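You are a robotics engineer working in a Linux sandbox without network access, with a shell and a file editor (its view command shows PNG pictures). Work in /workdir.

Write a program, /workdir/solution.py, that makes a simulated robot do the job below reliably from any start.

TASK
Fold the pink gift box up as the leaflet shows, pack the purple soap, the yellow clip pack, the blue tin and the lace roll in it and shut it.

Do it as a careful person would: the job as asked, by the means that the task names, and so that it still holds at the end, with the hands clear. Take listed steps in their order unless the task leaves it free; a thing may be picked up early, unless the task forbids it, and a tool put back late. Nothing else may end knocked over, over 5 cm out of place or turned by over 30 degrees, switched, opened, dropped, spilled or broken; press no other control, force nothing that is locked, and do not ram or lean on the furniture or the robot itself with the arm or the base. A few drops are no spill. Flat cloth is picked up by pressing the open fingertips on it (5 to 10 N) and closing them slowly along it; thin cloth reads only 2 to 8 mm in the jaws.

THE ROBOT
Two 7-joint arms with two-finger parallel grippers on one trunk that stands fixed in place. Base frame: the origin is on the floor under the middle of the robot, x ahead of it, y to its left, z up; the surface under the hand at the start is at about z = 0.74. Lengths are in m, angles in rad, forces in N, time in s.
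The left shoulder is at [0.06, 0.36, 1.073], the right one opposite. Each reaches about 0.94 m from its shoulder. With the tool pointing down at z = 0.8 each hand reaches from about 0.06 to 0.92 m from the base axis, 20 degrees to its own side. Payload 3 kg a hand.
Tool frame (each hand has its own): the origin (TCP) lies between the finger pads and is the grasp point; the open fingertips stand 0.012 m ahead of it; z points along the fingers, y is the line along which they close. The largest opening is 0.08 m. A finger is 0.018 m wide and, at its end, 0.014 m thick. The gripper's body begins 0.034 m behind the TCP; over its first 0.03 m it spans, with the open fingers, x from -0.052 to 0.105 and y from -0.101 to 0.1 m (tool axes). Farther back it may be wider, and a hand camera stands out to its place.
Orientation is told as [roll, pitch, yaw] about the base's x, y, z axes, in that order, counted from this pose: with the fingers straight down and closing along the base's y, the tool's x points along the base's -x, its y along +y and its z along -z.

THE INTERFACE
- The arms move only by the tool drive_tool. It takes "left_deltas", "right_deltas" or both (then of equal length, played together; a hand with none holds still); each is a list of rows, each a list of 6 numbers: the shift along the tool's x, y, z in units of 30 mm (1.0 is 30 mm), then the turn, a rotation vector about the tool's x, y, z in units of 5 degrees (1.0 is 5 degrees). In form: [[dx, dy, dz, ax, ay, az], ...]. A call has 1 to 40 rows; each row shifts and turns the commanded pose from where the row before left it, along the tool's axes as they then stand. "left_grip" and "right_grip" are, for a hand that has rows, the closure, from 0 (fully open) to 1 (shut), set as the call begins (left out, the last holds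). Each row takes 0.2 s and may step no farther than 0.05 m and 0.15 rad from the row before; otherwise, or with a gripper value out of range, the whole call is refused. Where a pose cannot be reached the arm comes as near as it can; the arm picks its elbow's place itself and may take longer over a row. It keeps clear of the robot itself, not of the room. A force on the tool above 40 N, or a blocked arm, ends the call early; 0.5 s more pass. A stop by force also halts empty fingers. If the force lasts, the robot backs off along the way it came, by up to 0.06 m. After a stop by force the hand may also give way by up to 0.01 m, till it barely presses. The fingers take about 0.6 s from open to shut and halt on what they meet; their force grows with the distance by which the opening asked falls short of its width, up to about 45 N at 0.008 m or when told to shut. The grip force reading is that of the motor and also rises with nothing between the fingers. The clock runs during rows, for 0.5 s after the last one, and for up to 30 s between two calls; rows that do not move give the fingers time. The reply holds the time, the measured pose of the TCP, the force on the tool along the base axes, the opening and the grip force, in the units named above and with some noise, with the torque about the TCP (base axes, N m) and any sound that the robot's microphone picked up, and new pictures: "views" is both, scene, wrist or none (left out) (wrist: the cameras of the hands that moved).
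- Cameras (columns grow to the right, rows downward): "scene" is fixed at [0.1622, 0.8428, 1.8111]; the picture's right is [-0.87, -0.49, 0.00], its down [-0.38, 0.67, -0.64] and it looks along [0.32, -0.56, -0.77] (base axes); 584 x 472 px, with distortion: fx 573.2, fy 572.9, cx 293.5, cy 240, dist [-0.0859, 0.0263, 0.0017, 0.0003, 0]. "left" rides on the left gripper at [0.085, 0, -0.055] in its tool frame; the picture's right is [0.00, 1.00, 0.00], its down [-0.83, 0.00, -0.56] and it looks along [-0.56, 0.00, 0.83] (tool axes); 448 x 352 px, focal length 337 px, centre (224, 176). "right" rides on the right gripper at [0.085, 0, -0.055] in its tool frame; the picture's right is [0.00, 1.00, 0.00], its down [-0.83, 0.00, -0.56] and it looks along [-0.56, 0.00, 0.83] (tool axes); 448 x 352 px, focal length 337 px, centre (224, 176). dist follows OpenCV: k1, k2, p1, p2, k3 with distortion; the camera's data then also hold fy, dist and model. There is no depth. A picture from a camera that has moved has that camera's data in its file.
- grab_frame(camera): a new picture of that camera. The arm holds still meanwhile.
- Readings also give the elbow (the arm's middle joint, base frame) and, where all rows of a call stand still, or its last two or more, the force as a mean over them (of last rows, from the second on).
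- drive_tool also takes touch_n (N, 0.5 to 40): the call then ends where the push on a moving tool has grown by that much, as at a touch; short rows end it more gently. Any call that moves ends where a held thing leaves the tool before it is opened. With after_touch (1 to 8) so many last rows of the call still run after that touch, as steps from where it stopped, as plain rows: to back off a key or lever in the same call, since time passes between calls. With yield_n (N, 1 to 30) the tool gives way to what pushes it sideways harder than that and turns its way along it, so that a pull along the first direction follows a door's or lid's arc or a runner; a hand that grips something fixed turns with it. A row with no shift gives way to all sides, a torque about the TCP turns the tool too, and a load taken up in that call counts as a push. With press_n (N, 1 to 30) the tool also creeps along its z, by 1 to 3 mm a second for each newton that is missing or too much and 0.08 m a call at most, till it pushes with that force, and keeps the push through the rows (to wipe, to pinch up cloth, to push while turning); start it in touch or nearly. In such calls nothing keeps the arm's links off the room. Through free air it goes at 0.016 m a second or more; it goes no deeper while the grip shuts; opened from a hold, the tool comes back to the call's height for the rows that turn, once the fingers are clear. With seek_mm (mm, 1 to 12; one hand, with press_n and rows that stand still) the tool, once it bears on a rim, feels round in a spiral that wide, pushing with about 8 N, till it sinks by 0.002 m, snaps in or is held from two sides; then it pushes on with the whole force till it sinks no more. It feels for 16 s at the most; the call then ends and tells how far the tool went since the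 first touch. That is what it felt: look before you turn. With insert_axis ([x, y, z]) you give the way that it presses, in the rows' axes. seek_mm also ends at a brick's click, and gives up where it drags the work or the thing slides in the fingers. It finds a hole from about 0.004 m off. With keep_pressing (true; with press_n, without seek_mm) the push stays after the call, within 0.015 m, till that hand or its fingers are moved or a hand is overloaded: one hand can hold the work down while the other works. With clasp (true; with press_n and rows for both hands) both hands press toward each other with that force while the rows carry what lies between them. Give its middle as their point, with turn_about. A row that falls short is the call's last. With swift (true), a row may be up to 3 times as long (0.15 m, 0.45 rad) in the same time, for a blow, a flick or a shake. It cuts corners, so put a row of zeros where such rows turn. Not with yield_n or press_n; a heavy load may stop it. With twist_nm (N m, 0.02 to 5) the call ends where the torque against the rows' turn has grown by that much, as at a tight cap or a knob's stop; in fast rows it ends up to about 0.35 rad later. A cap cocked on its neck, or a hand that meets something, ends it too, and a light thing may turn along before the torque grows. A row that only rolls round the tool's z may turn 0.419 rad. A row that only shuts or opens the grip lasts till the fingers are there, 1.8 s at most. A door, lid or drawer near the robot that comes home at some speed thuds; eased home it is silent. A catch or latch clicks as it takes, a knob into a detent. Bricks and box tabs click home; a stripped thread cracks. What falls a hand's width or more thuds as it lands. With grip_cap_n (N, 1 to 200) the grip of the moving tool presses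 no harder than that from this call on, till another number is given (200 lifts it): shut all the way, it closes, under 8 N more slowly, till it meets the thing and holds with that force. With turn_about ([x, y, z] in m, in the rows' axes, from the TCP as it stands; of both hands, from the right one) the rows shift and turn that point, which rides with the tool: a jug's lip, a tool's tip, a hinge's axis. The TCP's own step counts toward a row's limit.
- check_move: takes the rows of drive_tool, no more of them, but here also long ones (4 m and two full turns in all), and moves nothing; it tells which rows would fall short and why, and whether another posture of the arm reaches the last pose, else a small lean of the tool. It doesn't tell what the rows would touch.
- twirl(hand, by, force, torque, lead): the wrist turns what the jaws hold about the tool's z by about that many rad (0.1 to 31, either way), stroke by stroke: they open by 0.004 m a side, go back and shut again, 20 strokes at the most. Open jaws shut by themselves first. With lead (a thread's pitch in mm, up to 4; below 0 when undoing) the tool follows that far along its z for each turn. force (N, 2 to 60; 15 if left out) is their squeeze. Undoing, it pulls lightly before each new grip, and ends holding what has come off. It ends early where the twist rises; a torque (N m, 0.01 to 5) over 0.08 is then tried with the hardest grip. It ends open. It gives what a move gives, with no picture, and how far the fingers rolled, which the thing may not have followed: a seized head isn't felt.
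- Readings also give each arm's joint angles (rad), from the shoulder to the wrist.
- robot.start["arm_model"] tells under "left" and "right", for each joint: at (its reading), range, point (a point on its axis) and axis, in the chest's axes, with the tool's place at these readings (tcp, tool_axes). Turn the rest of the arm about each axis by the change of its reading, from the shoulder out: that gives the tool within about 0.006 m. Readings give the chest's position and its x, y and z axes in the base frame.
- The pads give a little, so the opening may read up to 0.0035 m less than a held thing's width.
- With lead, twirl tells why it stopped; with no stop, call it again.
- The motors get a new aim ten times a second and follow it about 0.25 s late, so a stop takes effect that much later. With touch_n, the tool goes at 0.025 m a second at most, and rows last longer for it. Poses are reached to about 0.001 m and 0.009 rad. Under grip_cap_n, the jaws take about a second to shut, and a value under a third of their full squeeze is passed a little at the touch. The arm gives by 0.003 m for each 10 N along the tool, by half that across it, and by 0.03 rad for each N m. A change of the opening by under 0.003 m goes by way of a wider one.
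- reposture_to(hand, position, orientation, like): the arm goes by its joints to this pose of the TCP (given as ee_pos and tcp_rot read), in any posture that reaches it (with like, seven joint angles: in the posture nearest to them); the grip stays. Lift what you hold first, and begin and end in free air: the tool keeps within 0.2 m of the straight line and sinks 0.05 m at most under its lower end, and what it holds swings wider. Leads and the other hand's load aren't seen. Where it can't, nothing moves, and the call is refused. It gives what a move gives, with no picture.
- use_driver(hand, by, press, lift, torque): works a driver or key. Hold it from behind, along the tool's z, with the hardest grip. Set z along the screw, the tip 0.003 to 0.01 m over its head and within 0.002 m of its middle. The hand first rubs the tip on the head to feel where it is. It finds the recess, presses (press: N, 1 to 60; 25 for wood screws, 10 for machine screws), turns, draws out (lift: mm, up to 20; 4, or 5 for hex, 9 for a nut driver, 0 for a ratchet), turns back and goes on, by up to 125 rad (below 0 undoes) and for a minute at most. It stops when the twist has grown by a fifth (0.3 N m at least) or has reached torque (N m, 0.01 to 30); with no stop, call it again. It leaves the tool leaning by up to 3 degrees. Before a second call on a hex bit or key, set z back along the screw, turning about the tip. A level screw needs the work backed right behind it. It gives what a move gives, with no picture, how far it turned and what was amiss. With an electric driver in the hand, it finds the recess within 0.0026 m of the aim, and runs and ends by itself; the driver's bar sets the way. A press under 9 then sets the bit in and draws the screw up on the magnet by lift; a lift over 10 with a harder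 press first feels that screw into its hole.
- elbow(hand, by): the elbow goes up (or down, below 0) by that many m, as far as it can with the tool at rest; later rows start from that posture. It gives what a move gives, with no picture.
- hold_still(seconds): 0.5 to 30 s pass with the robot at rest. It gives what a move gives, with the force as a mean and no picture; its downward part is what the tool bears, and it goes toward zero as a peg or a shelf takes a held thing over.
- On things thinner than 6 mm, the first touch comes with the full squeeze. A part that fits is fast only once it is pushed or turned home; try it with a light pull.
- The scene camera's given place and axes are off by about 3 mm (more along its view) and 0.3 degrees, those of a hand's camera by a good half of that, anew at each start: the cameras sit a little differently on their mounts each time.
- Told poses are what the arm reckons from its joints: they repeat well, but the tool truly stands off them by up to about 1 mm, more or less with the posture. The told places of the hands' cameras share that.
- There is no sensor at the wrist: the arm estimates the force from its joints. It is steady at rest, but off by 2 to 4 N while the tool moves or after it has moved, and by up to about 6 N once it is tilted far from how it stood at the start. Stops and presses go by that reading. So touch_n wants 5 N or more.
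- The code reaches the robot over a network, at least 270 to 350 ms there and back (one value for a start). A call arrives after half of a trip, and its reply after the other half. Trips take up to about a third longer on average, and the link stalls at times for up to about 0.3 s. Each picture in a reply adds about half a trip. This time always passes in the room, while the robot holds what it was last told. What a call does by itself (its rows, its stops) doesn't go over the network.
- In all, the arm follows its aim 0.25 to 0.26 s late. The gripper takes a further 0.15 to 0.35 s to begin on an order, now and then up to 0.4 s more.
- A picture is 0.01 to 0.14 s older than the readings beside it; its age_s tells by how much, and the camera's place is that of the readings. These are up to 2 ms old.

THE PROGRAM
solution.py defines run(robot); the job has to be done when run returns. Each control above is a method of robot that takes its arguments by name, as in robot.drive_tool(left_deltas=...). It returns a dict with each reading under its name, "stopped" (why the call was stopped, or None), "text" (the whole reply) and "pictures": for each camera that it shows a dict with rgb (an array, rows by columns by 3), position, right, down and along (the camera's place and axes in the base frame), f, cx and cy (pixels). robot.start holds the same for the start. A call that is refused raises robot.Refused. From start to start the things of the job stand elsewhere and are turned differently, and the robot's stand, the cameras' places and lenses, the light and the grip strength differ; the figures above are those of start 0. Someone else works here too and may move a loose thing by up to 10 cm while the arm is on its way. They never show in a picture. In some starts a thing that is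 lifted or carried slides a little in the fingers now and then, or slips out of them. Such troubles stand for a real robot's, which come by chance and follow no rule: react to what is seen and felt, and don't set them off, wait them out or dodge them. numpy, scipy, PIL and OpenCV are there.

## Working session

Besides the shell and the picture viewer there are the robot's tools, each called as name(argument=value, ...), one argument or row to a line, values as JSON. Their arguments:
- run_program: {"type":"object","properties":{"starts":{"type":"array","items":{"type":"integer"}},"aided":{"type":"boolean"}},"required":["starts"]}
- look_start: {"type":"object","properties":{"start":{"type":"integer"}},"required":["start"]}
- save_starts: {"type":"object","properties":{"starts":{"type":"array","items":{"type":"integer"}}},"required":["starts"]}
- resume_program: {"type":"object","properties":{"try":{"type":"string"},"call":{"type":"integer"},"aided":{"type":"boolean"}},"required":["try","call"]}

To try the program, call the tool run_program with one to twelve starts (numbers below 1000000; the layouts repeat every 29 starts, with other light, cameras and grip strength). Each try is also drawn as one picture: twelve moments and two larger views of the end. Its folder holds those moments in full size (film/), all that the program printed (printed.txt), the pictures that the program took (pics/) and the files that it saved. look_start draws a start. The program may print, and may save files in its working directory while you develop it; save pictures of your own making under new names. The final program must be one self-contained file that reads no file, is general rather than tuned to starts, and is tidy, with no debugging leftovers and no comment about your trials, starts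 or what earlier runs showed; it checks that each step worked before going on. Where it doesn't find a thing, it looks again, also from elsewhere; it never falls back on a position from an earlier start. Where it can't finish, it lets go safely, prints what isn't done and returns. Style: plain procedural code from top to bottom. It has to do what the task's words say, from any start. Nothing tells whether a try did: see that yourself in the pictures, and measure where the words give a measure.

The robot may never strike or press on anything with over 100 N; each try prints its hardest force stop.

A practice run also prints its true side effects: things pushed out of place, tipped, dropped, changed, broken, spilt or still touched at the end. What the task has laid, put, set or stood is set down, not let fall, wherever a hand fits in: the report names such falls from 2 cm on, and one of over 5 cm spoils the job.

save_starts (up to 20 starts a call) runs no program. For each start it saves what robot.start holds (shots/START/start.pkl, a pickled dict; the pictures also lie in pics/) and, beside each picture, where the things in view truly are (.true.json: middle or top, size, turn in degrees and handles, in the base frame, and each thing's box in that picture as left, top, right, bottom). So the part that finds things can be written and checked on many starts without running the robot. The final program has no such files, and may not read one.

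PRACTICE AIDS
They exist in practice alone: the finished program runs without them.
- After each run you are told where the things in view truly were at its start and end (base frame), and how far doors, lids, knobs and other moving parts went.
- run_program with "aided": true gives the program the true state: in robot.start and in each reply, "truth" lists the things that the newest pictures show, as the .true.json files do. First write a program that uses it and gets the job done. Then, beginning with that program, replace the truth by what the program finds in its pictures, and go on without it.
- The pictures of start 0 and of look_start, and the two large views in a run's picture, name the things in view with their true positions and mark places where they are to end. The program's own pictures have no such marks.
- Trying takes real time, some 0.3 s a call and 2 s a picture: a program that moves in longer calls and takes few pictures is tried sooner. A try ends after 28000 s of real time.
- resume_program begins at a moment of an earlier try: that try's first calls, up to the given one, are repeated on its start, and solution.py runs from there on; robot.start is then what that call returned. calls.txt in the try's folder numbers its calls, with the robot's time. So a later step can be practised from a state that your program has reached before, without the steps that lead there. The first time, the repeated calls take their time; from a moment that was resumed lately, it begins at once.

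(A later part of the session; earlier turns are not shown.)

```bash
cd /workdir && cat src/p1.py
```

```text
"""Fold the pink gift box, pack the four goods in it and shut it.

Lengths are in mm and angles in degrees. Poses are 4 x 4 matrices. The box frame has its origin
on the table under the middle of the base, u along the front wall, v toward the lid and z up.
Card springs back, so each crease is set by folding it too far and holding it there.
"""
import re
from types import SimpleNamespace

import cv2
import numpy as np
from scipy.optimize import least_squares
from scipy.spatial.transform import Rotation

HANDS = ("left", "right")
SIDE_OF = {"left": 1, "right": -1}
TABLE_Z = 740.0
TABLE_DEPTH = 505.0     # from the table's front edge to the leaflet and the trays
SAFE_Z = 190.0          # fingertips this high over the table pass over everything
NEARLY_SHUT = 4.0
GIVE = 0.33             # of a blocked tool, in mm for each newton
TRIES = 5

state = SimpleNamespace()


class Trouble(Exception):
    """A move or a look did not go as it should; the step may be tried again."""


class Unfinished(Exception):
    """A step has failed for good."""


# ---------------------------------------------------------------- geometry

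def sin(angle):
    return np.sin(np.radians(angle))


def cos(angle):
    return np.cos(np.radians(angle))


def wrap(angle):
    return (angle + 180) % 360 - 180


def frame(position=(0, 0, 0), turn=(0, 0, 0)):
    """A pose from a position and a rotation vector."""
    pose = np.eye(4)
    pose[:3, :3] = cv2.Rodrigues(np.radians(np.array(turn, float)))[0]
    pose[:3, 3] = position
    return pose


def on_table(place):
    """The frame of a thing that lies at (x, y, yaw); also for an array of such places."""
    x, y, yaw = np.moveaxis(np.asarray(place, float), -1, 0)
    c, s, zero = cos(yaw), sin(yaw), 0 * yaw
    rows = [[c, -s, zero, x], [s, c, zero, y], [zero, zero, zero + 1, zero + TABLE_Z], [zero, zero, zero, zero + 1]]
    return np.moveaxis(np.array(rows), (0, 1), (-2, -1))


def turned_about(point, turn):
    return frame(point, turn) @ frame(-np.array(point, float))


def apply(pose, points):
    return np.asarray(points, float) @ pose[:3, :3].T + pose[:3, 3]


def turn_of(pose):
    return Rotation.from_matrix(pose[:3, :3]).as_rotvec(degrees=True)


def tip(u, v, z, yaw=0, pitch=0, roll=0, at=(0, 0)):
    """The tool pose that puts the point `at` of the fingertips' plane at (u, v, z)."""
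    pose = frame((u, v, z))
    lean = Rotation.from_euler("xyz", [roll, pitch, yaw], degrees=True)
    pose[:3, :3] = lean.as_matrix() @ np.diag([-1.0, 1.0, -1.0])
    return pose @ frame((-at[0], -at[1], -12))


def mirrored(pose, s):
    """The same tool pose on the box's other side, if s is -1."""
    return np.diag([s, 1, 1, 1]) @ pose @ np.diag([1, s, 1, 1])


def lifted(pose, by):
    return frame((0, 0, by)) @ pose


def fingertip(pose):
    return pose[..., :3, 3] + 12 * pose[..., :3, 2]


def heading(hand, pose):
    """The tool's yaw, counted the way round that the wrist can take."""
    x, z = pose[..., :3, 0], pose[..., :3, 2]
    level = x[..., :2] + z[..., :2] * x[..., 2:] / (1 - z[..., 2:])
    yaw = np.degrees(np.arctan2(-level[..., 1], -level[..., 0]))
    return easy_heading(hand, pose) + wrap(yaw - easy_heading(hand, pose))


def easy_heading(hand, pose):
    """The yaw at which the last joint is in the middle of its range."""
    arm = pose[..., :3, 3] - 210 * pose[..., :3, 2] - shoulder(hand)
    return np.degrees(np.arctan2(arm[..., 1], arm[..., 0])) - 45 * SIDE_OF[hand]


def shoulder(hand):
    return np.array([60.0, 360.0 * SIDE_OF[hand], 1073.0])


# ---------------------------------------------------------------- moving the hands

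def tool_pose(hand):
    roll, pitch, yaw = np.degrees(state.reply[hand + "_tcp_rot"])
    pose = tip(0, 0, 0, yaw, pitch, roll)
    pose[:3, 3] = np.array(state.reply[hand + "_ee_pos"]) * 1000
    return pose


def opening(hand):
    return state.reply[hand + "_opening"] * 1000


def rows_needed(hand, start, end, step):
    swing = heading(hand, end) - heading(hand, start)
    lean = turn_of(np.linalg.inv(start) @ frame(turn=(0, 0, -swing)) @ end)
    way = np.linalg.norm(end[:3, 3] - start[:3, 3])
    return int(np.ceil(max(way / step, (abs(swing) + np.linalg.norm(lean)) / 7.8, 1) - 1e-6))


def poses_between(hand, start, end, count):
    swing = heading(hand, end) - heading(hand, start)
    lean = turn_of(np.linalg.inv(start) @ frame(turn=(0, 0, -swing)) @ end)
    poses = []
    for part in np.linspace(0, 1, count + 1)[1:]:
        pose = frame(turn=(0, 0, swing * part)) @ start @ frame(turn=lean * part)
        pose[:3, 3] = start[:3, 3] + part * (end[:3, 3] - start[:3, 3])
        poses.append(pose)
    return poses


def rows_along(track):
    steps = [np.linalg.inv(a) @ b for a, b in zip(track, track[1:])]
    return [(one[:3, 3] / 30).tolist() + (turn_of(one) / 5).tolist() for one in steps]


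def drive(paths, step=40, rest=0, openings=None, pictures=False, **options):
    """Lead hands together through poses of the base frame; a hand with [] only holds still."""
    paths = {hand: way if isinstance(way, list) else [way] for hand, way in paths.items()}
    tracks = {hand: [state.aim[hand]] for hand in paths}
    for index in range(max(len(way) for way in paths.values())):
        ends = {hand: way[index] if index < len(way) else tracks[hand][-1] for hand, way in paths.items()}
        count = max(rows_needed(hand, tracks[hand][-1], ends[hand], step) for hand in paths)
        for hand in paths:
            tracks[hand] += poses_between(hand, tracks[hand][-1], ends[hand], count)
    ahead = {hand: track[1:] + track[-1:] * rest for hand, track in tracks.items()}
    for hand, width in (openings or {}).items():
        options[hand + "_grip"] = float(np.clip(1 - width / 80, 0, 1))
        state.pinching[hand] = width == 0
        options.setdefault("grip_cap_n", 200)
    while count := max(map(len, ahead.values())):
        rows = {hand + "_deltas": rows_along([state.aim[hand]] + way[:40]) for hand, way in ahead.items()}
        try:
            state.reply = state.robot.drive_tool(views="wrist" if pictures and count <= 40 else "none", **rows, **options)
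        except state.robot.Refused as refusal:
            raise Trouble(f"a move was refused: {refusal}")
        state.clicks += sum(line.count("click") for line in state.reply["text"].splitlines() if "heard" in line)
        trouble = state.reply["stopped"] or ("out of reach" in state.reply["text"] and "an arm fell short")
        for hand, way in ahead.items():
            state.aim[hand] = way[:40][-1]
            miss = np.linalg.inv(state.aim[hand]) @ tool_pose(hand)
            if np.linalg.norm(miss[:3, 3]) > 24 or np.linalg.norm(turn_of(miss)) > 6:
                trouble = trouble or f"the {hand} arm fell short"
        played = 40
        if trouble:
            state.aim = {hand: tool_pose(hand) for hand in HANDS}
            loose = re.search(r"row (\d+) \((left|right) hand\): the held thing left", trouble)
            if not loose or state.pinching[loose[2]]:
                raise Trouble(trouble)
            played = max(1, int(loose[1]) - 1)      # card has slid out of jaws that only guided it
        ahead = {hand: way[played:] for hand, way in ahead.items()}


def wound_up(hand):
    joints = state.reply[hand + "_joint angles"]
    return abs(joints[2]) > 1.3 or abs(joints[4]) > 1.9


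def reposture(hand, pose):
    """Go to a pose in free air by the joints; an arm that has wound itself up unwinds on the way."""
    turn = Rotation.from_matrix(pose[:3, :3] @ np.diag([-1.0, 1.0, -1.0])).as_euler("xyz")
    like, s = state.reply[hand + "_joint angles"], SIDE_OF[hand]
    if wound_up(hand):
        bearing = np.radians(easy_heading(hand, pose) + 45 * s)
        like = [-s * bearing, like[1] * np.cos(like[2]), 0, like[3], 0, 0.9, s * (np.radians(heading(hand, pose)) - bearing)]
    try:
        state.reply = state.robot.reposture_to(hand=hand, position=(pose[:3, 3] / 1000).tolist(),
                                               orientation=turn.tolist(), like=list(map(float, like)))
        state.aim[hand] = tool_pose(hand) if state.reply["stopped"] else pose
    except state.robot.Refused:
        state.aim[hand] = tool_pose(hand)


def zero_drift():
    """Rows are relative, so from time to time tell each arm outright where it is meant to be."""
    for hand in HANDS:
        reposture(hand, raised(state.aim[hand]) if wound_up(hand) else state.aim[hand])


def box_frame():
    return on_table(state.place)


def move(paths, **options):
    """Like drive, with poses of the box frame."""
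    box = box_frame()
    drive({hand: [box @ pose for pose in way] if isinstance(way, list) else box @ way
           for hand, way in paths.items()}, **options)


def set_openings(openings, rest=3, **options):
    drive({hand: [] for hand in openings}, rest=rest, openings=openings, **options)


def wait(seconds):
    state.reply = state.robot.hold_still(seconds=seconds)


def bear(hand, force):
    """Correct a blocked tool's aim till it pushes with this force (N, box frame); the result is the shift."""
    before, turn = state.aim[hand], box_frame()[:3, :3]
    for _ in range(4):
        lack = turn @ force + state.reply[hand + "_wrist_force"]
        if np.linalg.norm(lack) < 3:
            break
        drive({hand: frame(GIVE * lack) @ state.aim[hand]}, step=2, rest=2)
    return (state.aim[hand] - before)[:3, 3] @ turn


def let_go():
    """Open what pinches and draw both hands back out of the work."""
    for number in range(5):
        try:
            if any(state.pinching.values()):
                set_openings({hand: opening(hand) + 24 for hand in HANDS if state.pinching[hand]})
            low = [hand for hand in HANDS if fingertip(state.aim[hand])[2] < TABLE_Z + SAFE_Z - 5]
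            if low:
                backed = {hand: state.aim[hand] @ frame((0, 0, -45)) for hand in low}
                drive({hand: [pose, raised(pose)] for hand, pose in backed.items()}, step=15)
            return
        except Trouble:
            for hand in HANDS:
                if number >= 2 and wound_up(hand):
                    reposture(hand, raised(state.aim[hand]))


def raised(pose):
    return lifted(pose, max(0, TABLE_Z + SAFE_Z - fingertip(pose)[2]))


def spread(poses):
    """Both hands' poses, drawn apart along y till each can turn freely."""
    def outmost(hand):
        wrist = poses[hand][:3, 3] - 150 * poses[hand][:3, 2]
        return min(SIDE_OF[hand] * poses[hand][1, 3], SIDE_OF[hand] * wrist[1])
    lack = max(0, 290 - outmost("left") - outmost("right"))
    return {hand: frame((0, SIDE_OF[hand] * lack / 2, 0)) @ poses[hand] for hand in HANDS}


def stages_to(targets):
    """Both hands' poses on the way up, apart, across and down to these targets."""
    here = {hand: raised(state.aim[hand]) for hand in HANDS}
    there = {hand: raised(targets[hand]) for hand in HANDS}
    return [here, spread(here), spread(there), there, targets]


def travel(targets, **options):
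    stages = stages_to(targets)
    drive({hand: [stage[hand] for stage in stages] for hand in HANDS}, step=45, **options)


def can_follow(stages):
    """Ask the robot whether its arms could go through these pairs of poses."""
    tracks = {hand: [state.aim[hand]] for hand in HANDS}
    for stage in stages:
        count = max(1 + int(abs(heading(hand, stage[hand]) - heading(hand, tracks[hand][-1])) / 100) for hand in HANDS)
        for hand in HANDS:
            tracks[hand] += poses_between(hand, tracks[hand][-1], stage[hand], count)
    try:
        reply = state.robot.check_move(**{hand + "_deltas": rows_along(tracks[hand][:41]) for hand in HANDS})
    except state.robot.Refused:
        return True
    return "short" not in reply["text"]
```

```bash
cd /workdir && cat src/p4.py
```

```text
# ---------------------------------------------------------------- the folds

FRONT_PARTS = ("front wall", "wall top", "inner wall")


def both_ways(fold, *arguments):
    """A two-handed step with either hand as the worker."""
    return [fold(worker, holder, *arguments) for worker, holder in (HANDS, HANDS[::-1])]


def panel_edge(panels, finger, length, most, seconds):
    """The free edge of flat panels, `length` from their crease, that is to be held at the angle `most`.

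    finger(x, z) is the pose whose pushing edge is x from the crease and z over the table.
    """
    inward = (fingertip(finger(0, 0)) - fingertip(finger(length, 0))) / length
    return SimpleNamespace(panels=panels, finger=finger, length=length, inward=inward, most=most, seconds=seconds)


def first_stroke(worker, edge, most, seconds):
    """Feel how high the card lies, then lift its edge by friction, which leaves it standing a little."""
    def raised_already():
        return sum(state.angles[panel] for panel in edge.panels) > 12

    finger, length = edge.finger, edge.length
    moves = [go({worker: [finger(length - 22, 20), finger(length - 22, CARD + 4)]}, step=20),
             go({worker: finger(length - 22, CARD - FEEL_DEPTH)}, step=1.5, rest=1, feel=True),
             go({worker: [finger(length - 22, 8), finger(length + 4, 8)]}, step=10),
             go({worker: [finger(length + 4, 0.8), finger(length - 6, 0.8)]}, step=1.5, rest=2, force=14 * edge.inward),
             go({worker: [finger(length * cos(a) - 6, 0.8 + length * sin(a)) for a in range(0, most + 1, 3)]}, hold=seconds)]
    for one in moves:
        one.unless = raised_already
    return moves


def edge_lift(worker, edge):
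    """Get in under a flat panel's edge and push the panel over."""
    finger, length, most = edge.finger, edge.length, edge.most
    arm = length - 9

    def lean(angle):
        return np.interp(angle, (60, 110), (0, 25))

    def behind(angle):
        out = arm + np.interp(angle, (152, 176), (0, 14))
        off = 1.5 + 18 * max(0, -sin(angle + lean(angle)))
        return finger(out * cos(angle) + off * sin(angle), 1.5 + out * sin(angle) - off * cos(angle), lean(angle))

    rising = [finger((length - 1.5) * cos(a), max(2, length * sin(a) - 11), lean(a)) for a in range(15, 91, 5)]
    away = 34 if most < 140 else 12
    return [
        *first_stroke(worker, edge, 33, 2),
        go({worker: [finger(length + 4, length / 2), finger(length + 6, 7), finger(length + 6, 4), finger(length + 5, 2)]},
           step=8),
        go({worker: rising + [behind(a) for a in [*range(95, most, 5), most]]}, hold=edge.seconds),
        go({worker: [behind(a) for a in range(most - 10, 95, -10)]
            + [finger(12, arm + 2, 18), finger(away, arm + 6, 15), finger(away, 75, 15)]})]


def hold_and_lift(worker, holder, press, width, edge):
    """Crease a flat panel while the other hand, this far open, holds the card down at the pose `press`."""
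    return [go({holder: lifted(press, 72), worker: edge.finger(edge.length + 16, 75)},
               openings={holder: width, worker: NEARLY_SHUT}),
            go({holder: lifted(press, 7)}, step=20),
            go({holder: lifted(press, -8)}, step=2, rest=2, force=(0, 0, -27) - 5 * edge.inward),
            *edge_lift(worker, edge),
            go({holder: [press, lifted(press, 72)]})]


def side_edge(s, part, crease, v, *fold):
    def finger(x, z, lean=0):
        return mirrored(tip(crease + x, v, z, 180, -lean, at=(-9, 0)), s)

    return panel_edge([f"{NAME_OF[s]} {part}"], finger, *fold)


def side_ways(s, both_flat):
    """The holder stands in line with the push or, if the other side is flat too, across it at one end."""
    stands = [(tip(-52, v, CARD, 0, -20, at=(9, 0)), NEARLY_SHUT, v) for v in (0, -40, 40)]
    stands += [(tip(-58, e * 35, CARD, 180 + 90 * e, -25, at=(9, 0)), 72, -e * 40) for e in (-1, 1)] * both_flat
    return [way for press, width, v in stands
            for way in both_ways(hold_and_lift, mirrored(press, s), width, side_edge(s, "side", 91.5, v, 49.5, 138, 6))]


def wing_ways(s):
    """The wings get only a light crease: their spring against the sides is what keeps the lid shut."""
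    press = mirrored(tip(-52, 192, CARD, 0, -20, at=(9, 0)), s)
    return both_ways(hold_and_lift, press, NEARLY_SHUT, side_edge(s, "wing", 87.5, 192, 40.7, 100, 1))


def fold_ear(worker, holder, s, e):
    """Pinch the tip of the back (e = 1) or front (e = -1) ear and swing it in about its crease."""
    arm = 47 if e > 0 else 49

    def ear(angle, z=27, out=0):
        pose = tip(91.5 + out - arm * sin(angle), e * (63 + arm * cos(angle)), z, 180 - e * (90 - angle))
        return mirrored(pose, s)

    def wall(z):
        return tip(-s * (91.5 + 0.176 * (z - 1.5)), -e * (40 + 0.2 * (z - 27)), z, 90, -22 * e, -10 * s)

    return [go({holder: wall(90), worker: ear(0, 90, 4)}, openings={holder: 40, worker: 40}),
            go({holder: wall(27), worker: ear(0, 27, 4)}, step=20),
            go({holder: wall(27), worker: ear(0)}, openings={holder: 0, worker: 0}, rest=4),
            go({worker: [ear(a) for a in np.linspace(0, 152, 23)[1:]]}, hold=7),
            go({worker: [ear(a) for a in np.linspace(152, 90, 10)[1:]]}),
            go({holder: [], worker: []}, openings={holder: 32, worker: 32}, rest=3),
            go({holder: wall(90), worker: ear(90, 90)})]


def ear_ways(s, e):
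    return both_ways(fold_ear, s, e)


def curl_front_wall(worker, s):
    """Raise the flat front wall and roll its top and the inner wall over the ears, with open jaws.

    Of two creases this close, the one that gives first takes all the bending. So the finger
    bears near the inner wall's root till the wall top has been creased.
    """
    gap = 54

    def finger(v, z, u=-52):
        return mirrored(tip(u, v, z, 0, 0, -3 if z < 30 else 0, at=(0, gap / 2 + 14)), s)

    def toward(angle):
        return np.array([-cos(angle), sin(angle)])

    def bearing(front, top, inner, out):
        """The point of the inner wall's face that is `out` from its root, with the creases at these angles."""
        root = (-66.7, 1.5) + 49 * toward(front) + 6.5 * toward(front + top)
        return root + out * toward(front + top + inner) - 1.5 * toward(front + top + inner + 90)

    def raising(angle):
        front = (angle - 15) / 1.4
        v, z = bearing(front, (angle - front) / 2, (angle - front) / 2, 47 if angle < 90 else 40)
        return finger(v + np.interp(angle, (20, 50), (4, 0)), max(2, z - np.interp(angle, (25, 50, 89, 90), (24, 7, 7, 0))))

    edge = panel_edge(FRONT_PARTS, lambda x, z: finger(-122.2 - x, z, 15), 46.8, 130, 5)
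    return finger(-185, 90, 15), gap, [
        *first_stroke(worker, edge, 57, 4),
        go({worker: [finger(-160, 48, 15), finger(-180, 35, 15), finger(-180, 7), finger(-178, 2)]}, step=10),
        go({worker: [finger(-172, 2), finger(-168, 2), *map(raising, range(20, 35, 2))]}),
        go({worker: [raising(a) for a in range(35, edge.most + 1, 5)]}, hold=edge.seconds),
        go({worker: [raising(a) for a in range(120, 89, -10)] + [finger(-145, 85), finger(-145, 56)]}, step=12),
        go({worker: [finger(-112, 66), finger(-85, 73), finger(*bearing(86, 14, 14, 18))]}, step=5),
        go({worker: [finger(*bearing(86, top, min(24, 6 + top / 1.8), 18)) for top in range(20, 71, 5)]}, hold=3),
        go({worker: [finger(-38, 60), finger(-18, 60), finger(-18, 38)]}, step=4)]


def scoop_front_wall(worker, s):
    """Stand a front wall up that is curled already: one finger pushes it, the other comes down inside."""
    def jaws(v, z, roll=38):
        return mirrored(tip(-52, v, z, 0, 0, roll, at=(0, -20)), s)

    return jaws(-130, 90), 40, [
        go({worker: jaws(-130, 33)}, step=12),
        go({worker: [jaws(-97, 33), jaws(-69, 36)] + [jaws(-69, 37, roll) for roll in range(36, -1, -3)]}, step=4)]


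def roll_front_wall(worker, holder, s, start):
    """After `start` has brought the jaws astride the wall, pinch it and press the tabs home with the palm."""
    def wall(z, out=0):
        return mirrored(tip(91.5 + out, 30, z, 90, 25), s)

    def astride(z, v=-63.5, lean=0):
        return mirrored(turned_about((0, -66.7, 1.5), (lean, 0, 0)) @ tip(-52, v, z), s)

    def rock(most):
        """If the tabs jam on the base, leaning the wall outward lifts them."""
        return go({worker: [astride(14, lean=a) for a in (*range(most), *[most] * 4, *range(most, -1, -1))]},
                  rest=2, unless=lambda: tabs_home() or opening(worker) < 11.5)

    hover, gap, moves = start(worker, s)
    latch = [go({worker: astride(14, -60)}, openings={worker: 18}, step=2, rest=2, unless=tabs_home),
             go({worker: astride(14)}, openings={worker: 0}, step=2, rest=4, unless=tabs_home), rock(5), rock(9),
             go({worker: []}, grip_cap_n=7, rest=4, unless=tabs_home),
             go({worker: astride(3)}, step=1.5, rest=3, unless=tabs_home)]
    return [go({holder: wall(90, 4), worker: hover}, openings={holder: 40, worker: gap}),
            go({holder: wall(30, 4)}, step=20), go({holder: wall(30)}, openings={holder: 0}, rest=4), *moves,
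            go({worker: astride(38, -54)}, openings={worker: 30}, step=4, rest=2),
            go({worker: astride(14, -54)}, step=4), *latch, *latch,
            go({worker: astride(12), holder: []}, openings={worker: 30, holder: 34}, step=4, rest=2),
            go({worker: astride(80), holder: wall(90, 2)}, step=20)]


def tabs_home():
    return state.clicks >= 2


def front_wall_ways(start):
    return both_ways(roll_front_wall, 1, start) + both_ways(roll_front_wall, -1, start)


def fold_flap(worker, holder, s):
    """The flap is creased past square, so that it finds its way in behind the front wall by itself."""
    def finger(x, z, lean=0):
        return tip(s * 45, 238.4 + x, z, 270, -lean, at=(-9, 0))

    press = tip(0, 146, CARD, 90, -25, at=(9, 0))
    return hold_and_lift(worker, holder, press, 60, panel_edge(["flap"], finger, 41.6, 180, 8))


def flap_ways():
    return [fold_flap("left", "right", -1), fold_flap("right", "left", 1)]


def raise_back_wall(worker, holder, s):
    """Pinch a wing and swing the lid, and the back wall with it, upright."""
    def wall(z):
        return mirrored(tip(-91.5, -30 - 0.7 * (z - 28), z, 90, -35), s)

    def wing(angle, z=22, out=0):
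        pose = tip(87.5 + out, 187 + 0.53 * (z - 22), z, 270, -28)
        return mirrored(turned_about((0, 66.6, 1.5), (angle, 0, 0)) @ pose, s)

    return [go({holder: wall(80), worker: wing(0, 80, 12)}, openings={holder: 40, worker: 60}),
            go({holder: wall(28), worker: wing(0, 22, 12)}, step=20),
            go({holder: wall(28), worker: wing(0)}, openings={holder: 0, worker: 0}, rest=4),
            go({worker: [wing(a) for a in range(3, 91, 3)]}, hold=7),
            go({worker: [wing(a) for a in range(87, 47, -3)]}),
            go({worker: wing(48, 22, 12), holder: []}, openings={worker: 60, holder: 34}, rest=3),
            go({worker: wing(48, 80, 12), holder: wall(80)})]


def back_wall_ways():
    return [raise_back_wall("right", "left", 1), raise_back_wall("left", "right", -1)]


def crease(panel, ways, later, expected, good):
    """Fold a panel till it is seen to rest at an angle within `good`; `later` are the next steps' ways."""
    state.creased.append(panel)
    for _ in range(TRIES):
        if attempt(panel, [ways] + later):
            state.angles[panel] = expected
        look([{panel: angle} for angle in range(0, 121, 8)])
        if good[0] <= state.angles[panel] <= good[1]:
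            return
    raise Unfinished(f"the {panel} could not be folded")


def lock_front_wall():
    """Roll the front wall till its tabs click into their slots and it is seen to stay."""
    locked = dict(zip(FRONT_PARTS, (90, 82, 99)))
    shapes = [(a, b, c) for a in (0, 25, 45, 65, 90) for b in (0, 25, 50, 80) for c in (0, 25, 50, 75, 100)]
    state.creased += FRONT_PARTS
    for _ in range(TRIES):
        if state.angles["front wall"] < 80:
            state.clicks = 0
        curled = sum(state.angles[part] for part in FRONT_PARTS) > 125
        if attempt("front wall", [front_wall_ways(scoop_front_wall if curled else curl_front_wall)]):
            state.angles.update(locked)
        look([dict(zip(FRONT_PARTS, shape)) for shape in shapes])
        if tabs_home() and state.angles["front wall"] > 80:
            state.angles.update(locked)
            state.creased = [panel for panel in state.creased if "front" not in panel and panel not in locked]
            return
    raise Unfinished("the front wall did not lock")


def fold_box():
    first = min(NAME_OF, key=lambda s: troubles_at(state.place[None], side_ways(s, True)).min())
    sides = {NAME_OF[s] + " side": side_ways(s, s == first) for s in (first, -first)}
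    ears = {f"{NAME_OF[s]} {end} ear": ear_ways(s, e) for s in NAME_OF for end, e in (("front", -1), ("back", 1))}
    wings = {NAME_OF[s] + " wing": wing_ways(s) for s in NAME_OF}
    front, flap, back = front_wall_ways(curl_front_wall), flap_ways(), back_wall_ways()
    for panel, ways in sides.items():
        crease(panel, ways, [*ears.values(), front], 81, (70, 100))
    for panel, ways in ears.items():
        crease(panel, ways, [*ears.values(), front], 88, (78, 105))
    lock_front_wall()
    for panel, ways in wings.items():
        crease(panel, ways, [*wings.values(), flap, back], 50, (38, 75))
    crease("flap", flap, [back], 102, (98, 120))
    state.creased.append("lid")
    crease("back wall", back, [packing_ways(), shutting_ways()], 41, (30, 70))
```

```bash
cd /workdir && cat src/p3.py src/p9.py
```

```text
# ---------------------------------------------------------------- looking

def footprint():
    """Points round the outside of the box as it is folded now, in the box frame."""
    frames = panel_frames((0, 0, 0), state.angles)
    corners = np.vstack([apply(pose, outline(name, CARD / 2))[:, :2] for name, pose in frames.items()])
    hull = cv2.convexHull(corners.astype(np.float32))[:, 0]
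    return np.vstack([np.linspace(a, b, int(np.linalg.norm(b - a) / 30) + 1, endpoint=False)
                      for a, b in zip(hull, np.roll(hull, -1, 0))])


def box_middle():
    rim = footprint()
    return apply(box_frame(), (*(rim.min(0) + rim.max(0)) / 2, 0))[:2]


def photograph(poses):
    """Pictures from these poses or, if the arms can't get there, from where they have stopped."""
    wide = {hand: 80 for hand in HANDS}
    for _ in range(2):
        try:
            travel(poses, rest=2, pictures=True, openings=wide)
            if not any(map(wound_up, HANDS)):
                return new_views()
            zero_drift()
            break
        except Trouble as trouble:
            print("on the way to a look:", trouble)
            let_go()
            zero_drift()
    set_openings(wide, pictures=True)
    return new_views()


def facing_poses(x, y, height=220):
    """Both hands over the table, their cameras looking at (x, y) from either side."""
    x = np.clip(x, 400, 620)
    return {hand: tip(x, y + s * 170, TABLE_Z + height, -90 * s) for hand, s in SIDE_OF.items()}


def locate(views, choices=()):
    """Find the box and the angles of its creased panels in these pictures; False if they don't fit."""
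    fit(views, reaches=(10, 6))
    if mismatch(views) > 0.015:
        search(views, state.place[2] + np.arange(-24, 25, 4))
        fit(views, reaches=(10, 6))
    scan(views, choices)
    fit(views, state.creased)
    for turns in (np.arange(-24, 25, 4), np.arange(-180, 180, 6)):
        if mismatch(views) > 0.025:
            search(views, state.place[2] + turns)
            fit(views, reaches=(10, 6))
            scan(views, choices)
            for name in state.creased:
                scan(views, [{name: angle} for angle in range(0, 121, 12)])
            fit(views, state.creased)
    return mismatch(views) < 0.04


def look(choices=()):
    """Measure the box from above with both hands' cameras."""
    for height in (220, 300, 380, 240):
        middle = box_middle()
        found = locate(photograph(facing_poses(*middle, height)), choices)
        if found and np.linalg.norm(box_middle() - middle) < 50:
            return
    raise Unfinished("the box could not be made out")


def survey():
    """Find the table's edge, the board and the flat box, and learn how the cameras sit."""
    for x, y in ((540, 0), (480, -60), (600, 60), (540, 0)):
        views = photograph({"left": tip(x, 480 + y, 1140, -90), "right": tip(x, -300 + y / 2, 1090, 90, 12)})
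        state.edge = find_table_edge(views)
        search(views, range(-180, 180, 5))
        fit(views)
        if mismatch(views) > 0.05 or not map_obstacles(views):
            continue
        x, y = box_middle()
        views += photograph(facing_poses(x, y))
        views += photograph({hand: tip(np.clip(x - 60, 370, 540), y + s * 150, TABLE_Z + 250)
                             for hand, s in SIDE_OF.items()})
        fit(views, calibrate=True)
        if max(mismatch([view]) for view in views[2:]) < 0.02:
            return
        state.mount = {hand: np.zeros(6) for hand in HANDS}
    raise Unfinished("the flat box or the goods were not found")


# ---------------------------------------------------------------- where to work on the box

FEEL_DEPTH = 2.5


def go(paths, hold=0, feel=False, force=None, unless=bool, **options):
    """One move of a step: poses of the box frame for each hand, and the seconds to stay after it.

    With feel, the hand ends the move FEEL_DEPTH below a surface, and its later heights count from there.
    With force, it ends the move against something and is set to push so; its next move keeps that push.
    The move is left out if unless() is true when its turn comes.
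    """
    paths = {hand: way if isinstance(way, list) else [way] for hand, way in paths.items()}
    return SimpleNamespace(paths=paths, hold=hold, feel=feel, force=force, unless=unless, options=options)


def excess(values):
    """By how much the greatest of each row of values is over 0."""
    return np.maximum(values, 0).max(-1)


def room_at(points):
    cells = (points[..., 1::-1] - MAP_CORNER[::-1]) / MAP_CELL
    return sample(state.room, np.clip(cells, 0, np.array(state.room.shape[::-1]) - 1))


def box_trouble(boxes, margin=0):
    """How badly the box would lie in these frames: near the board or the leaflet, or off the table."""
    points = footprint() @ np.swapaxes(boxes[:, :2, :2], 1, 2) + boxes[:, None, :2, 3]
    return (2 * excess(state.margin + margin - room_at(points)) + 2 * excess(points[..., 0] - state.edge - TABLE_DEPTH)
            + excess(200 - points[..., 0]) + np.maximum(0, state.edge + 60 - boxes[:, 0, 3]))


def arm_shape(hand, poses):
    """How far the wrist is from the shoulder, and how far it bends the tool down from the forearm."""
    axis = poses[..., :3, 2]
    arm = poses[..., :3, 3] - 210 * axis - shoulder(hand)
    aside = arm - (arm * axis).sum(-1, keepdims=True) * axis
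    arm = arm - 88 * aside / np.linalg.norm(aside, axis=-1, keepdims=True)
    reach, level = np.linalg.norm(arm, axis=-1), np.hypot(arm[..., 0], arm[..., 1])
    forearm = np.arctan2(-arm[..., 2], level) + np.arccos(np.clip((reach + 47500 / reach) / 786, -1, 1))
    tool = np.arctan2(-axis[..., 2], (axis[..., :2] * arm[..., :2]).sum(-1) / level)
    return reach, np.degrees(tool - forearm) - 12


def hand_trouble(hand, poses):
    """How badly a hand would do in each row of poses: out of reach, or near what it must not touch."""
    tips, wrist = fingertip(poses), poses[..., :3, 3] - 210 * poses[..., :3, 2]
    reach, bend = arm_shape(hand, poses)
    twist = np.abs(heading(hand, poses) - easy_heading(hand, poses))
    ends = np.array([(0, 103, -34), (0, -103, -34), (107, 0, -52), (0, 0, 12)], float)
    ends = ends @ np.swapaxes(poses[..., :3, :3], -1, -2) + poses[..., None, :3, 3]
    beyond = (ends[..., 0] - 0.3 * (ends[..., 2] - TABLE_Z)).max(-1) - state.edge - TABLE_DEPTH
    height = tips[..., 2] - TABLE_Z
    return (excess(reach - 675) + 0.02 * reach.max(-1) - 12 + excess(260 - reach) + excess(300 - wrist[..., 0])
            + 4 * excess(-25 - bend) + 2 * excess(twist - 140) + 2 * excess(beyond)
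            + 2 * excess((40 - room_at(tips)) * (height < 35)))


def arms_trouble(poses):
    """How near each wrist comes to the other arm, seen from above, in each row of pairs of poses."""
    wrists = {hand: (pose[..., :3, 3] - 230 * pose[..., :3, 2])[..., :2] for hand, pose in poses.items()}
    trouble = 0
    for hand, other in (HANDS, HANDS[::-1]):
        arm, wrist = wrists[other] - shoulder(other)[:2], wrists[hand] - shoulder(other)[:2]
        part = (arm * wrist).sum(-1) / (arm * arm).sum(-1)
        aside = SIDE_OF[hand] * (arm[..., 0] * wrist[..., 1] - arm[..., 1] * wrist[..., 0]) / np.linalg.norm(arm, axis=-1)
        trouble = trouble + excess((175 - aside) * (part < 0.92))
    return trouble


def snapshots(moves):
    """The hands' poses at moments through a step, one for every few centimetres that a hand goes."""
    shots, now = [], {}
    for one in moves:
        for index in range(max(len(way) for way in one.paths.values())):
            now = dict(now, **{hand: way[index] for hand, way in one.paths.items() if index < len(way)})
            if not shots or max(np.abs((now[hand] - shots[-1][hand])[:3] * (100, 100, 100, 1)).max() for hand in now) > 35:
                shots.append(now)
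        if one.hold or one.force is not None:
            shots.append(now)
    return shots


def step_trouble(moves, boxes):
    """How badly these moves would go with the box in each of these frames."""
    shots = snapshots(moves)
    poses = {hand: boxes[:, None] @ np.array([shot[hand] for shot in shots]) for hand in shots[0]}
    total = sum(hand_trouble(hand, poses[hand]) for hand in poses)
    return total + arms_trouble(poses) if len(poses) == 2 else total


def rehearse(moves, place):
    """Whether the robot says that it could make these moves with the box at that place."""
    box = on_table(place)
    stages = [{hand: box @ shot[hand] if hand in shot else parked(hand) for hand in HANDS} for shot in snapshots(moves)]
    return can_follow(stages_to(stages[0])[1:] + stages[1:])


def troubles_at(places, ways, failures=()):
    """How badly each way of doing a step would go at each place; failures (way, place) count against."""
    table = np.array([step_trouble(moves, on_table(places)) for moves in ways])
    for number, place in failures:
        table[number] += 14 * (np.abs(places - place) < (30, 30, 15)).all(1)
    return table


def workable(ways, troubles, place, limit):
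    """The number of the best way that is under this limit of trouble and passes its rehearsal, or None."""
    return next((k for k in np.argsort(troubles) if troubles[k] < limit and rehearse(ways[k], place)), None)


def best_place(steps, failures):
    """The place that suits the first of these steps, and as far as can be the others too."""
    places = np.stack(np.meshgrid(state.edge + np.arange(60, 340, 12), np.arange(-40, 380, 20),
                                  np.arange(-130, -40, 10), indexing="ij"), -1).reshape(-1, 3)
    lying = box_trouble(on_table(places), 8)
    places, lying = places[lying < lying.min() + 25], lying[lying < lying.min() + 25]
    table = troubles_at(places, steps[0], failures)
    troubles = [table.min(0)] + [troubles_at(places, ways).min(0) for ways in steps[1:]]
    later = np.minimum(np.max(troubles, 0), 40) + 0.3 * np.minimum(np.mean(troubles, 0), 40)
    costs = 2 * (lying + troubles[0]) + later + 0.05 * np.abs(places[:, 2] + 90)
    first = places[costs.argmin()]
    for _ in range(10):
        best = costs.argmin()
        if workable(steps[0], table[:, best], places[best], troubles[0][best] + 10) is not None:
            return places[best]
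        costs += 1000 * (np.abs(places - places[best]) < (20, 30, 15)).all(1)
    return first


def side_grip(s, v, z, yaw=90, out=0):
    """The pose for pinching a raised side as it stands."""
    lean = turned_about((s * 91.5, 0, CARD / 2), (0, s * (90 - state.angles[NAME_OF[s] + " side"]), 0))
    return lean @ tip(s * (91.5 + out), v, z, yaw)


def carry_to(target):
    """Pinch a raised side, slide the box to an open spot, turn it there and slide it to the target."""
    rim = footprint()
    centre = (rim.min(0) + rim.max(0)) / 2
    start, end = (np.array([*apply(on_table(place), (*centre, 0))[:2], place[2]]) for place in (state.place, target))
    spots = [(x, y) for x in state.edge + np.arange(90, 340, 30) for y in np.arange(0, 460, 30)]
    routes, swing = [], wrap(end[2] - start[2])
    for turn in (swing, swing - 360 * np.sign(swing)):
        for spot in spots + [start[:2], end[:2]]:
            corners = [start, (*spot, start[2]), (*spot, start[2] + turn), (*end[:2], start[2] + turn)]
            routes.append(np.vstack([np.linspace(a, b, 12) for a, b in zip(corners, corners[1:])]))
    routes = np.array(routes)
    boxes = on_table(routes) @ frame((*-centre, 0))
    lying = box_trouble(boxes.reshape(-1, 4, 4)).reshape(boxes.shape[:2])
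    costs = 2 * lying.max(1) + lying.mean(1) + 0.02 * np.linalg.norm(np.diff(routes, axis=1), axis=2).sum(1)
    grips = [(hand, s, yaw) for hand in HANDS for s in NAME_OF if state.angles[NAME_OF[s] + " side"] > 55
             for yaw in ((90, 270) if state.angles["back wall"] < 15 else (90,))]
    if not grips:
        return
    costs = np.array([costs + 2 * hand_trouble(hand, boxes @ side_grip(s, 0, 28, yaw)) for hand, s, yaw in grips])
    which, route = np.unravel_index(costs.argmin(), costs.shape)
    hand, s, yaw = grips[which]
    grip = side_grip(s, 0, 28, yaw)
    perform([go({hand: side_grip(s, 0, 90, yaw)}, openings={hand: 40}), go({hand: grip}, step=20),
             go({hand: grip}, openings={hand: 0}, rest=4)], spots=routes[route])
    way = [box @ frame((0, 0, 1.5)) @ grip for box in boxes[route, [0, 11, *range(13, 24), 35]]]
    way = [pose for k, pose in enumerate(way) if k == 0 or not np.allclose(pose, way[k - 1])]
    try:
        drive({hand: way + [boxes[route, -1] @ grip]}, step=16, rest=1)
    finally:
        held = state.aim[hand] @ np.linalg.inv(grip)
        state.place = np.array([*held[:2, 3], np.degrees(np.arctan2(held[1, 0], held[0, 0]))])
    perform([go({hand: grip}, openings={hand: 30}, rest=2), go({hand: side_grip(s, 0, 80, yaw)}, step=20)], hover=False)


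def parked(hand, *spots):
    """A pose that faces the box, out of the way of the other hand's work on it and at these spots."""
    s = SIDE_OF[hand]
    y = s * (360 + max(s * spot[1] for spot in (box_middle(), *spots)))
    return tip(450, np.clip(y, -480, 640), TABLE_Z + 260, -90 * s, -12)


def perform(moves, hover=True, spots=()):
    """Play a step's moves; after the first, which only hovers, see that the box is still in its place."""
    if hover:
        zero_drift()
        first, moves = moves[0], moves[1:]
        poses = {hand: box_frame() @ first.paths[hand][0] if hand in first.paths else parked(hand, *spots)
                 for hand in HANDS}
        travel(poses, rest=2, pictures=True, **first.options)
        views, place = new_views(), state.place
        wrong = mismatch(views, sliver=15)
        fit(views, reaches=(8, 4), give=0.5)
        shift, state.place = np.linalg.norm((state.place - place) * (1, 1, 2)), place
        if shift > 4 + state.doubts or wrong > 0.035 * (1 + state.doubts):
            state.doubts += 1
            raise Trouble("the box is not where it was")
        state.doubts = 0
    level, push = {hand: np.zeros(3) for hand in HANDS}, {}
    for one in moves:
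        if one.unless():
            continue
        shifts = {hand: frame(level[hand] + push.pop(hand, 0)) for hand in one.paths}
        move({hand: [shifts[hand] @ pose for pose in way] for hand, way in one.paths.items()}, **one.options)
        for hand in one.paths:
            if one.feel:
                level[hand][2] = np.clip((tool_pose(hand) - state.aim[hand])[2, 3] - FEEL_DEPTH, -1, 1.5)
            if one.force is not None:
                push[hand] = bear(hand, one.force)
        if one.hold:
            wait(one.hold)


def choose_way(steps, failures=(), carrying=True):
    """The number of the way to do the first of these steps; the box is moved first if it lies badly for that."""
    ways = steps[0]
    troubles = troubles_at(state.place[None], ways, failures)[:, 0]
    number = workable(ways, troubles, state.place, 15 - box_trouble(box_frame()[None])[0])
    if number is None and carrying and max(state.angles["left side"], state.angles["right side"]) > 55:
        place = best_place(steps, failures)
        if np.abs(wrap(place[2] - state.place[2])) > 4 or np.linalg.norm(place[:2] - state.place[:2]) > 8:
            carry_to(place)
            look()
            troubles = troubles_at(state.place[None], ways, failures)[:, 0]
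    if number is None:
        number = workable(ways, troubles, state.place, 80)
    return troubles.argmin() if number is None else number


def attempt(name, steps, carrying=True):
    """Choose a way to do the first of these steps and play it; False if that broke off."""
    earlier = state.tried.setdefault(name, [])
    try:
        number = choose_way(steps, earlier, carrying)
        earlier.append((number, state.place))
        perform(steps[0][number])
        return True
    except Trouble as trouble:
        print(f"{name}: {trouble}")
        let_go()
        return False


# ---------------------------------------------------------------- the job

def begin(robot):
    state.robot, state.reply = robot, robot.start
    state.aim = {hand: tool_pose(hand) for hand in HANDS}
    state.mount = {hand: np.zeros(6) for hand in HANDS}
    state.pinching = {hand: False for hand in HANDS}
    state.place = np.array([520.0, 170.0, 0.0])
    state.angles = {name: 0.0 for name in PANELS}
    state.white, state.lying, state.expected, state.tried = {}, {}, {}, {}
    state.creased, state.packing, state.margin = [], False, 14
    state.clicks = state.doubts = 0


def run(robot):
    begin(robot)
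    jobs = [("finding the box", survey), ("folding the box", fold_box), ("packing the goods", pack_goods),
            ("shutting the lid", shut_box)]
    for number, (_, job) in enumerate(jobs):
        try:
            job()
        except (Trouble, Unfinished) as trouble:
            let_go()
            print(f"Stopped: {trouble}. Not done: {', '.join(name for name, _ in jobs[number:])}.")
            return
    print("The box is folded, packed and shut.")
```

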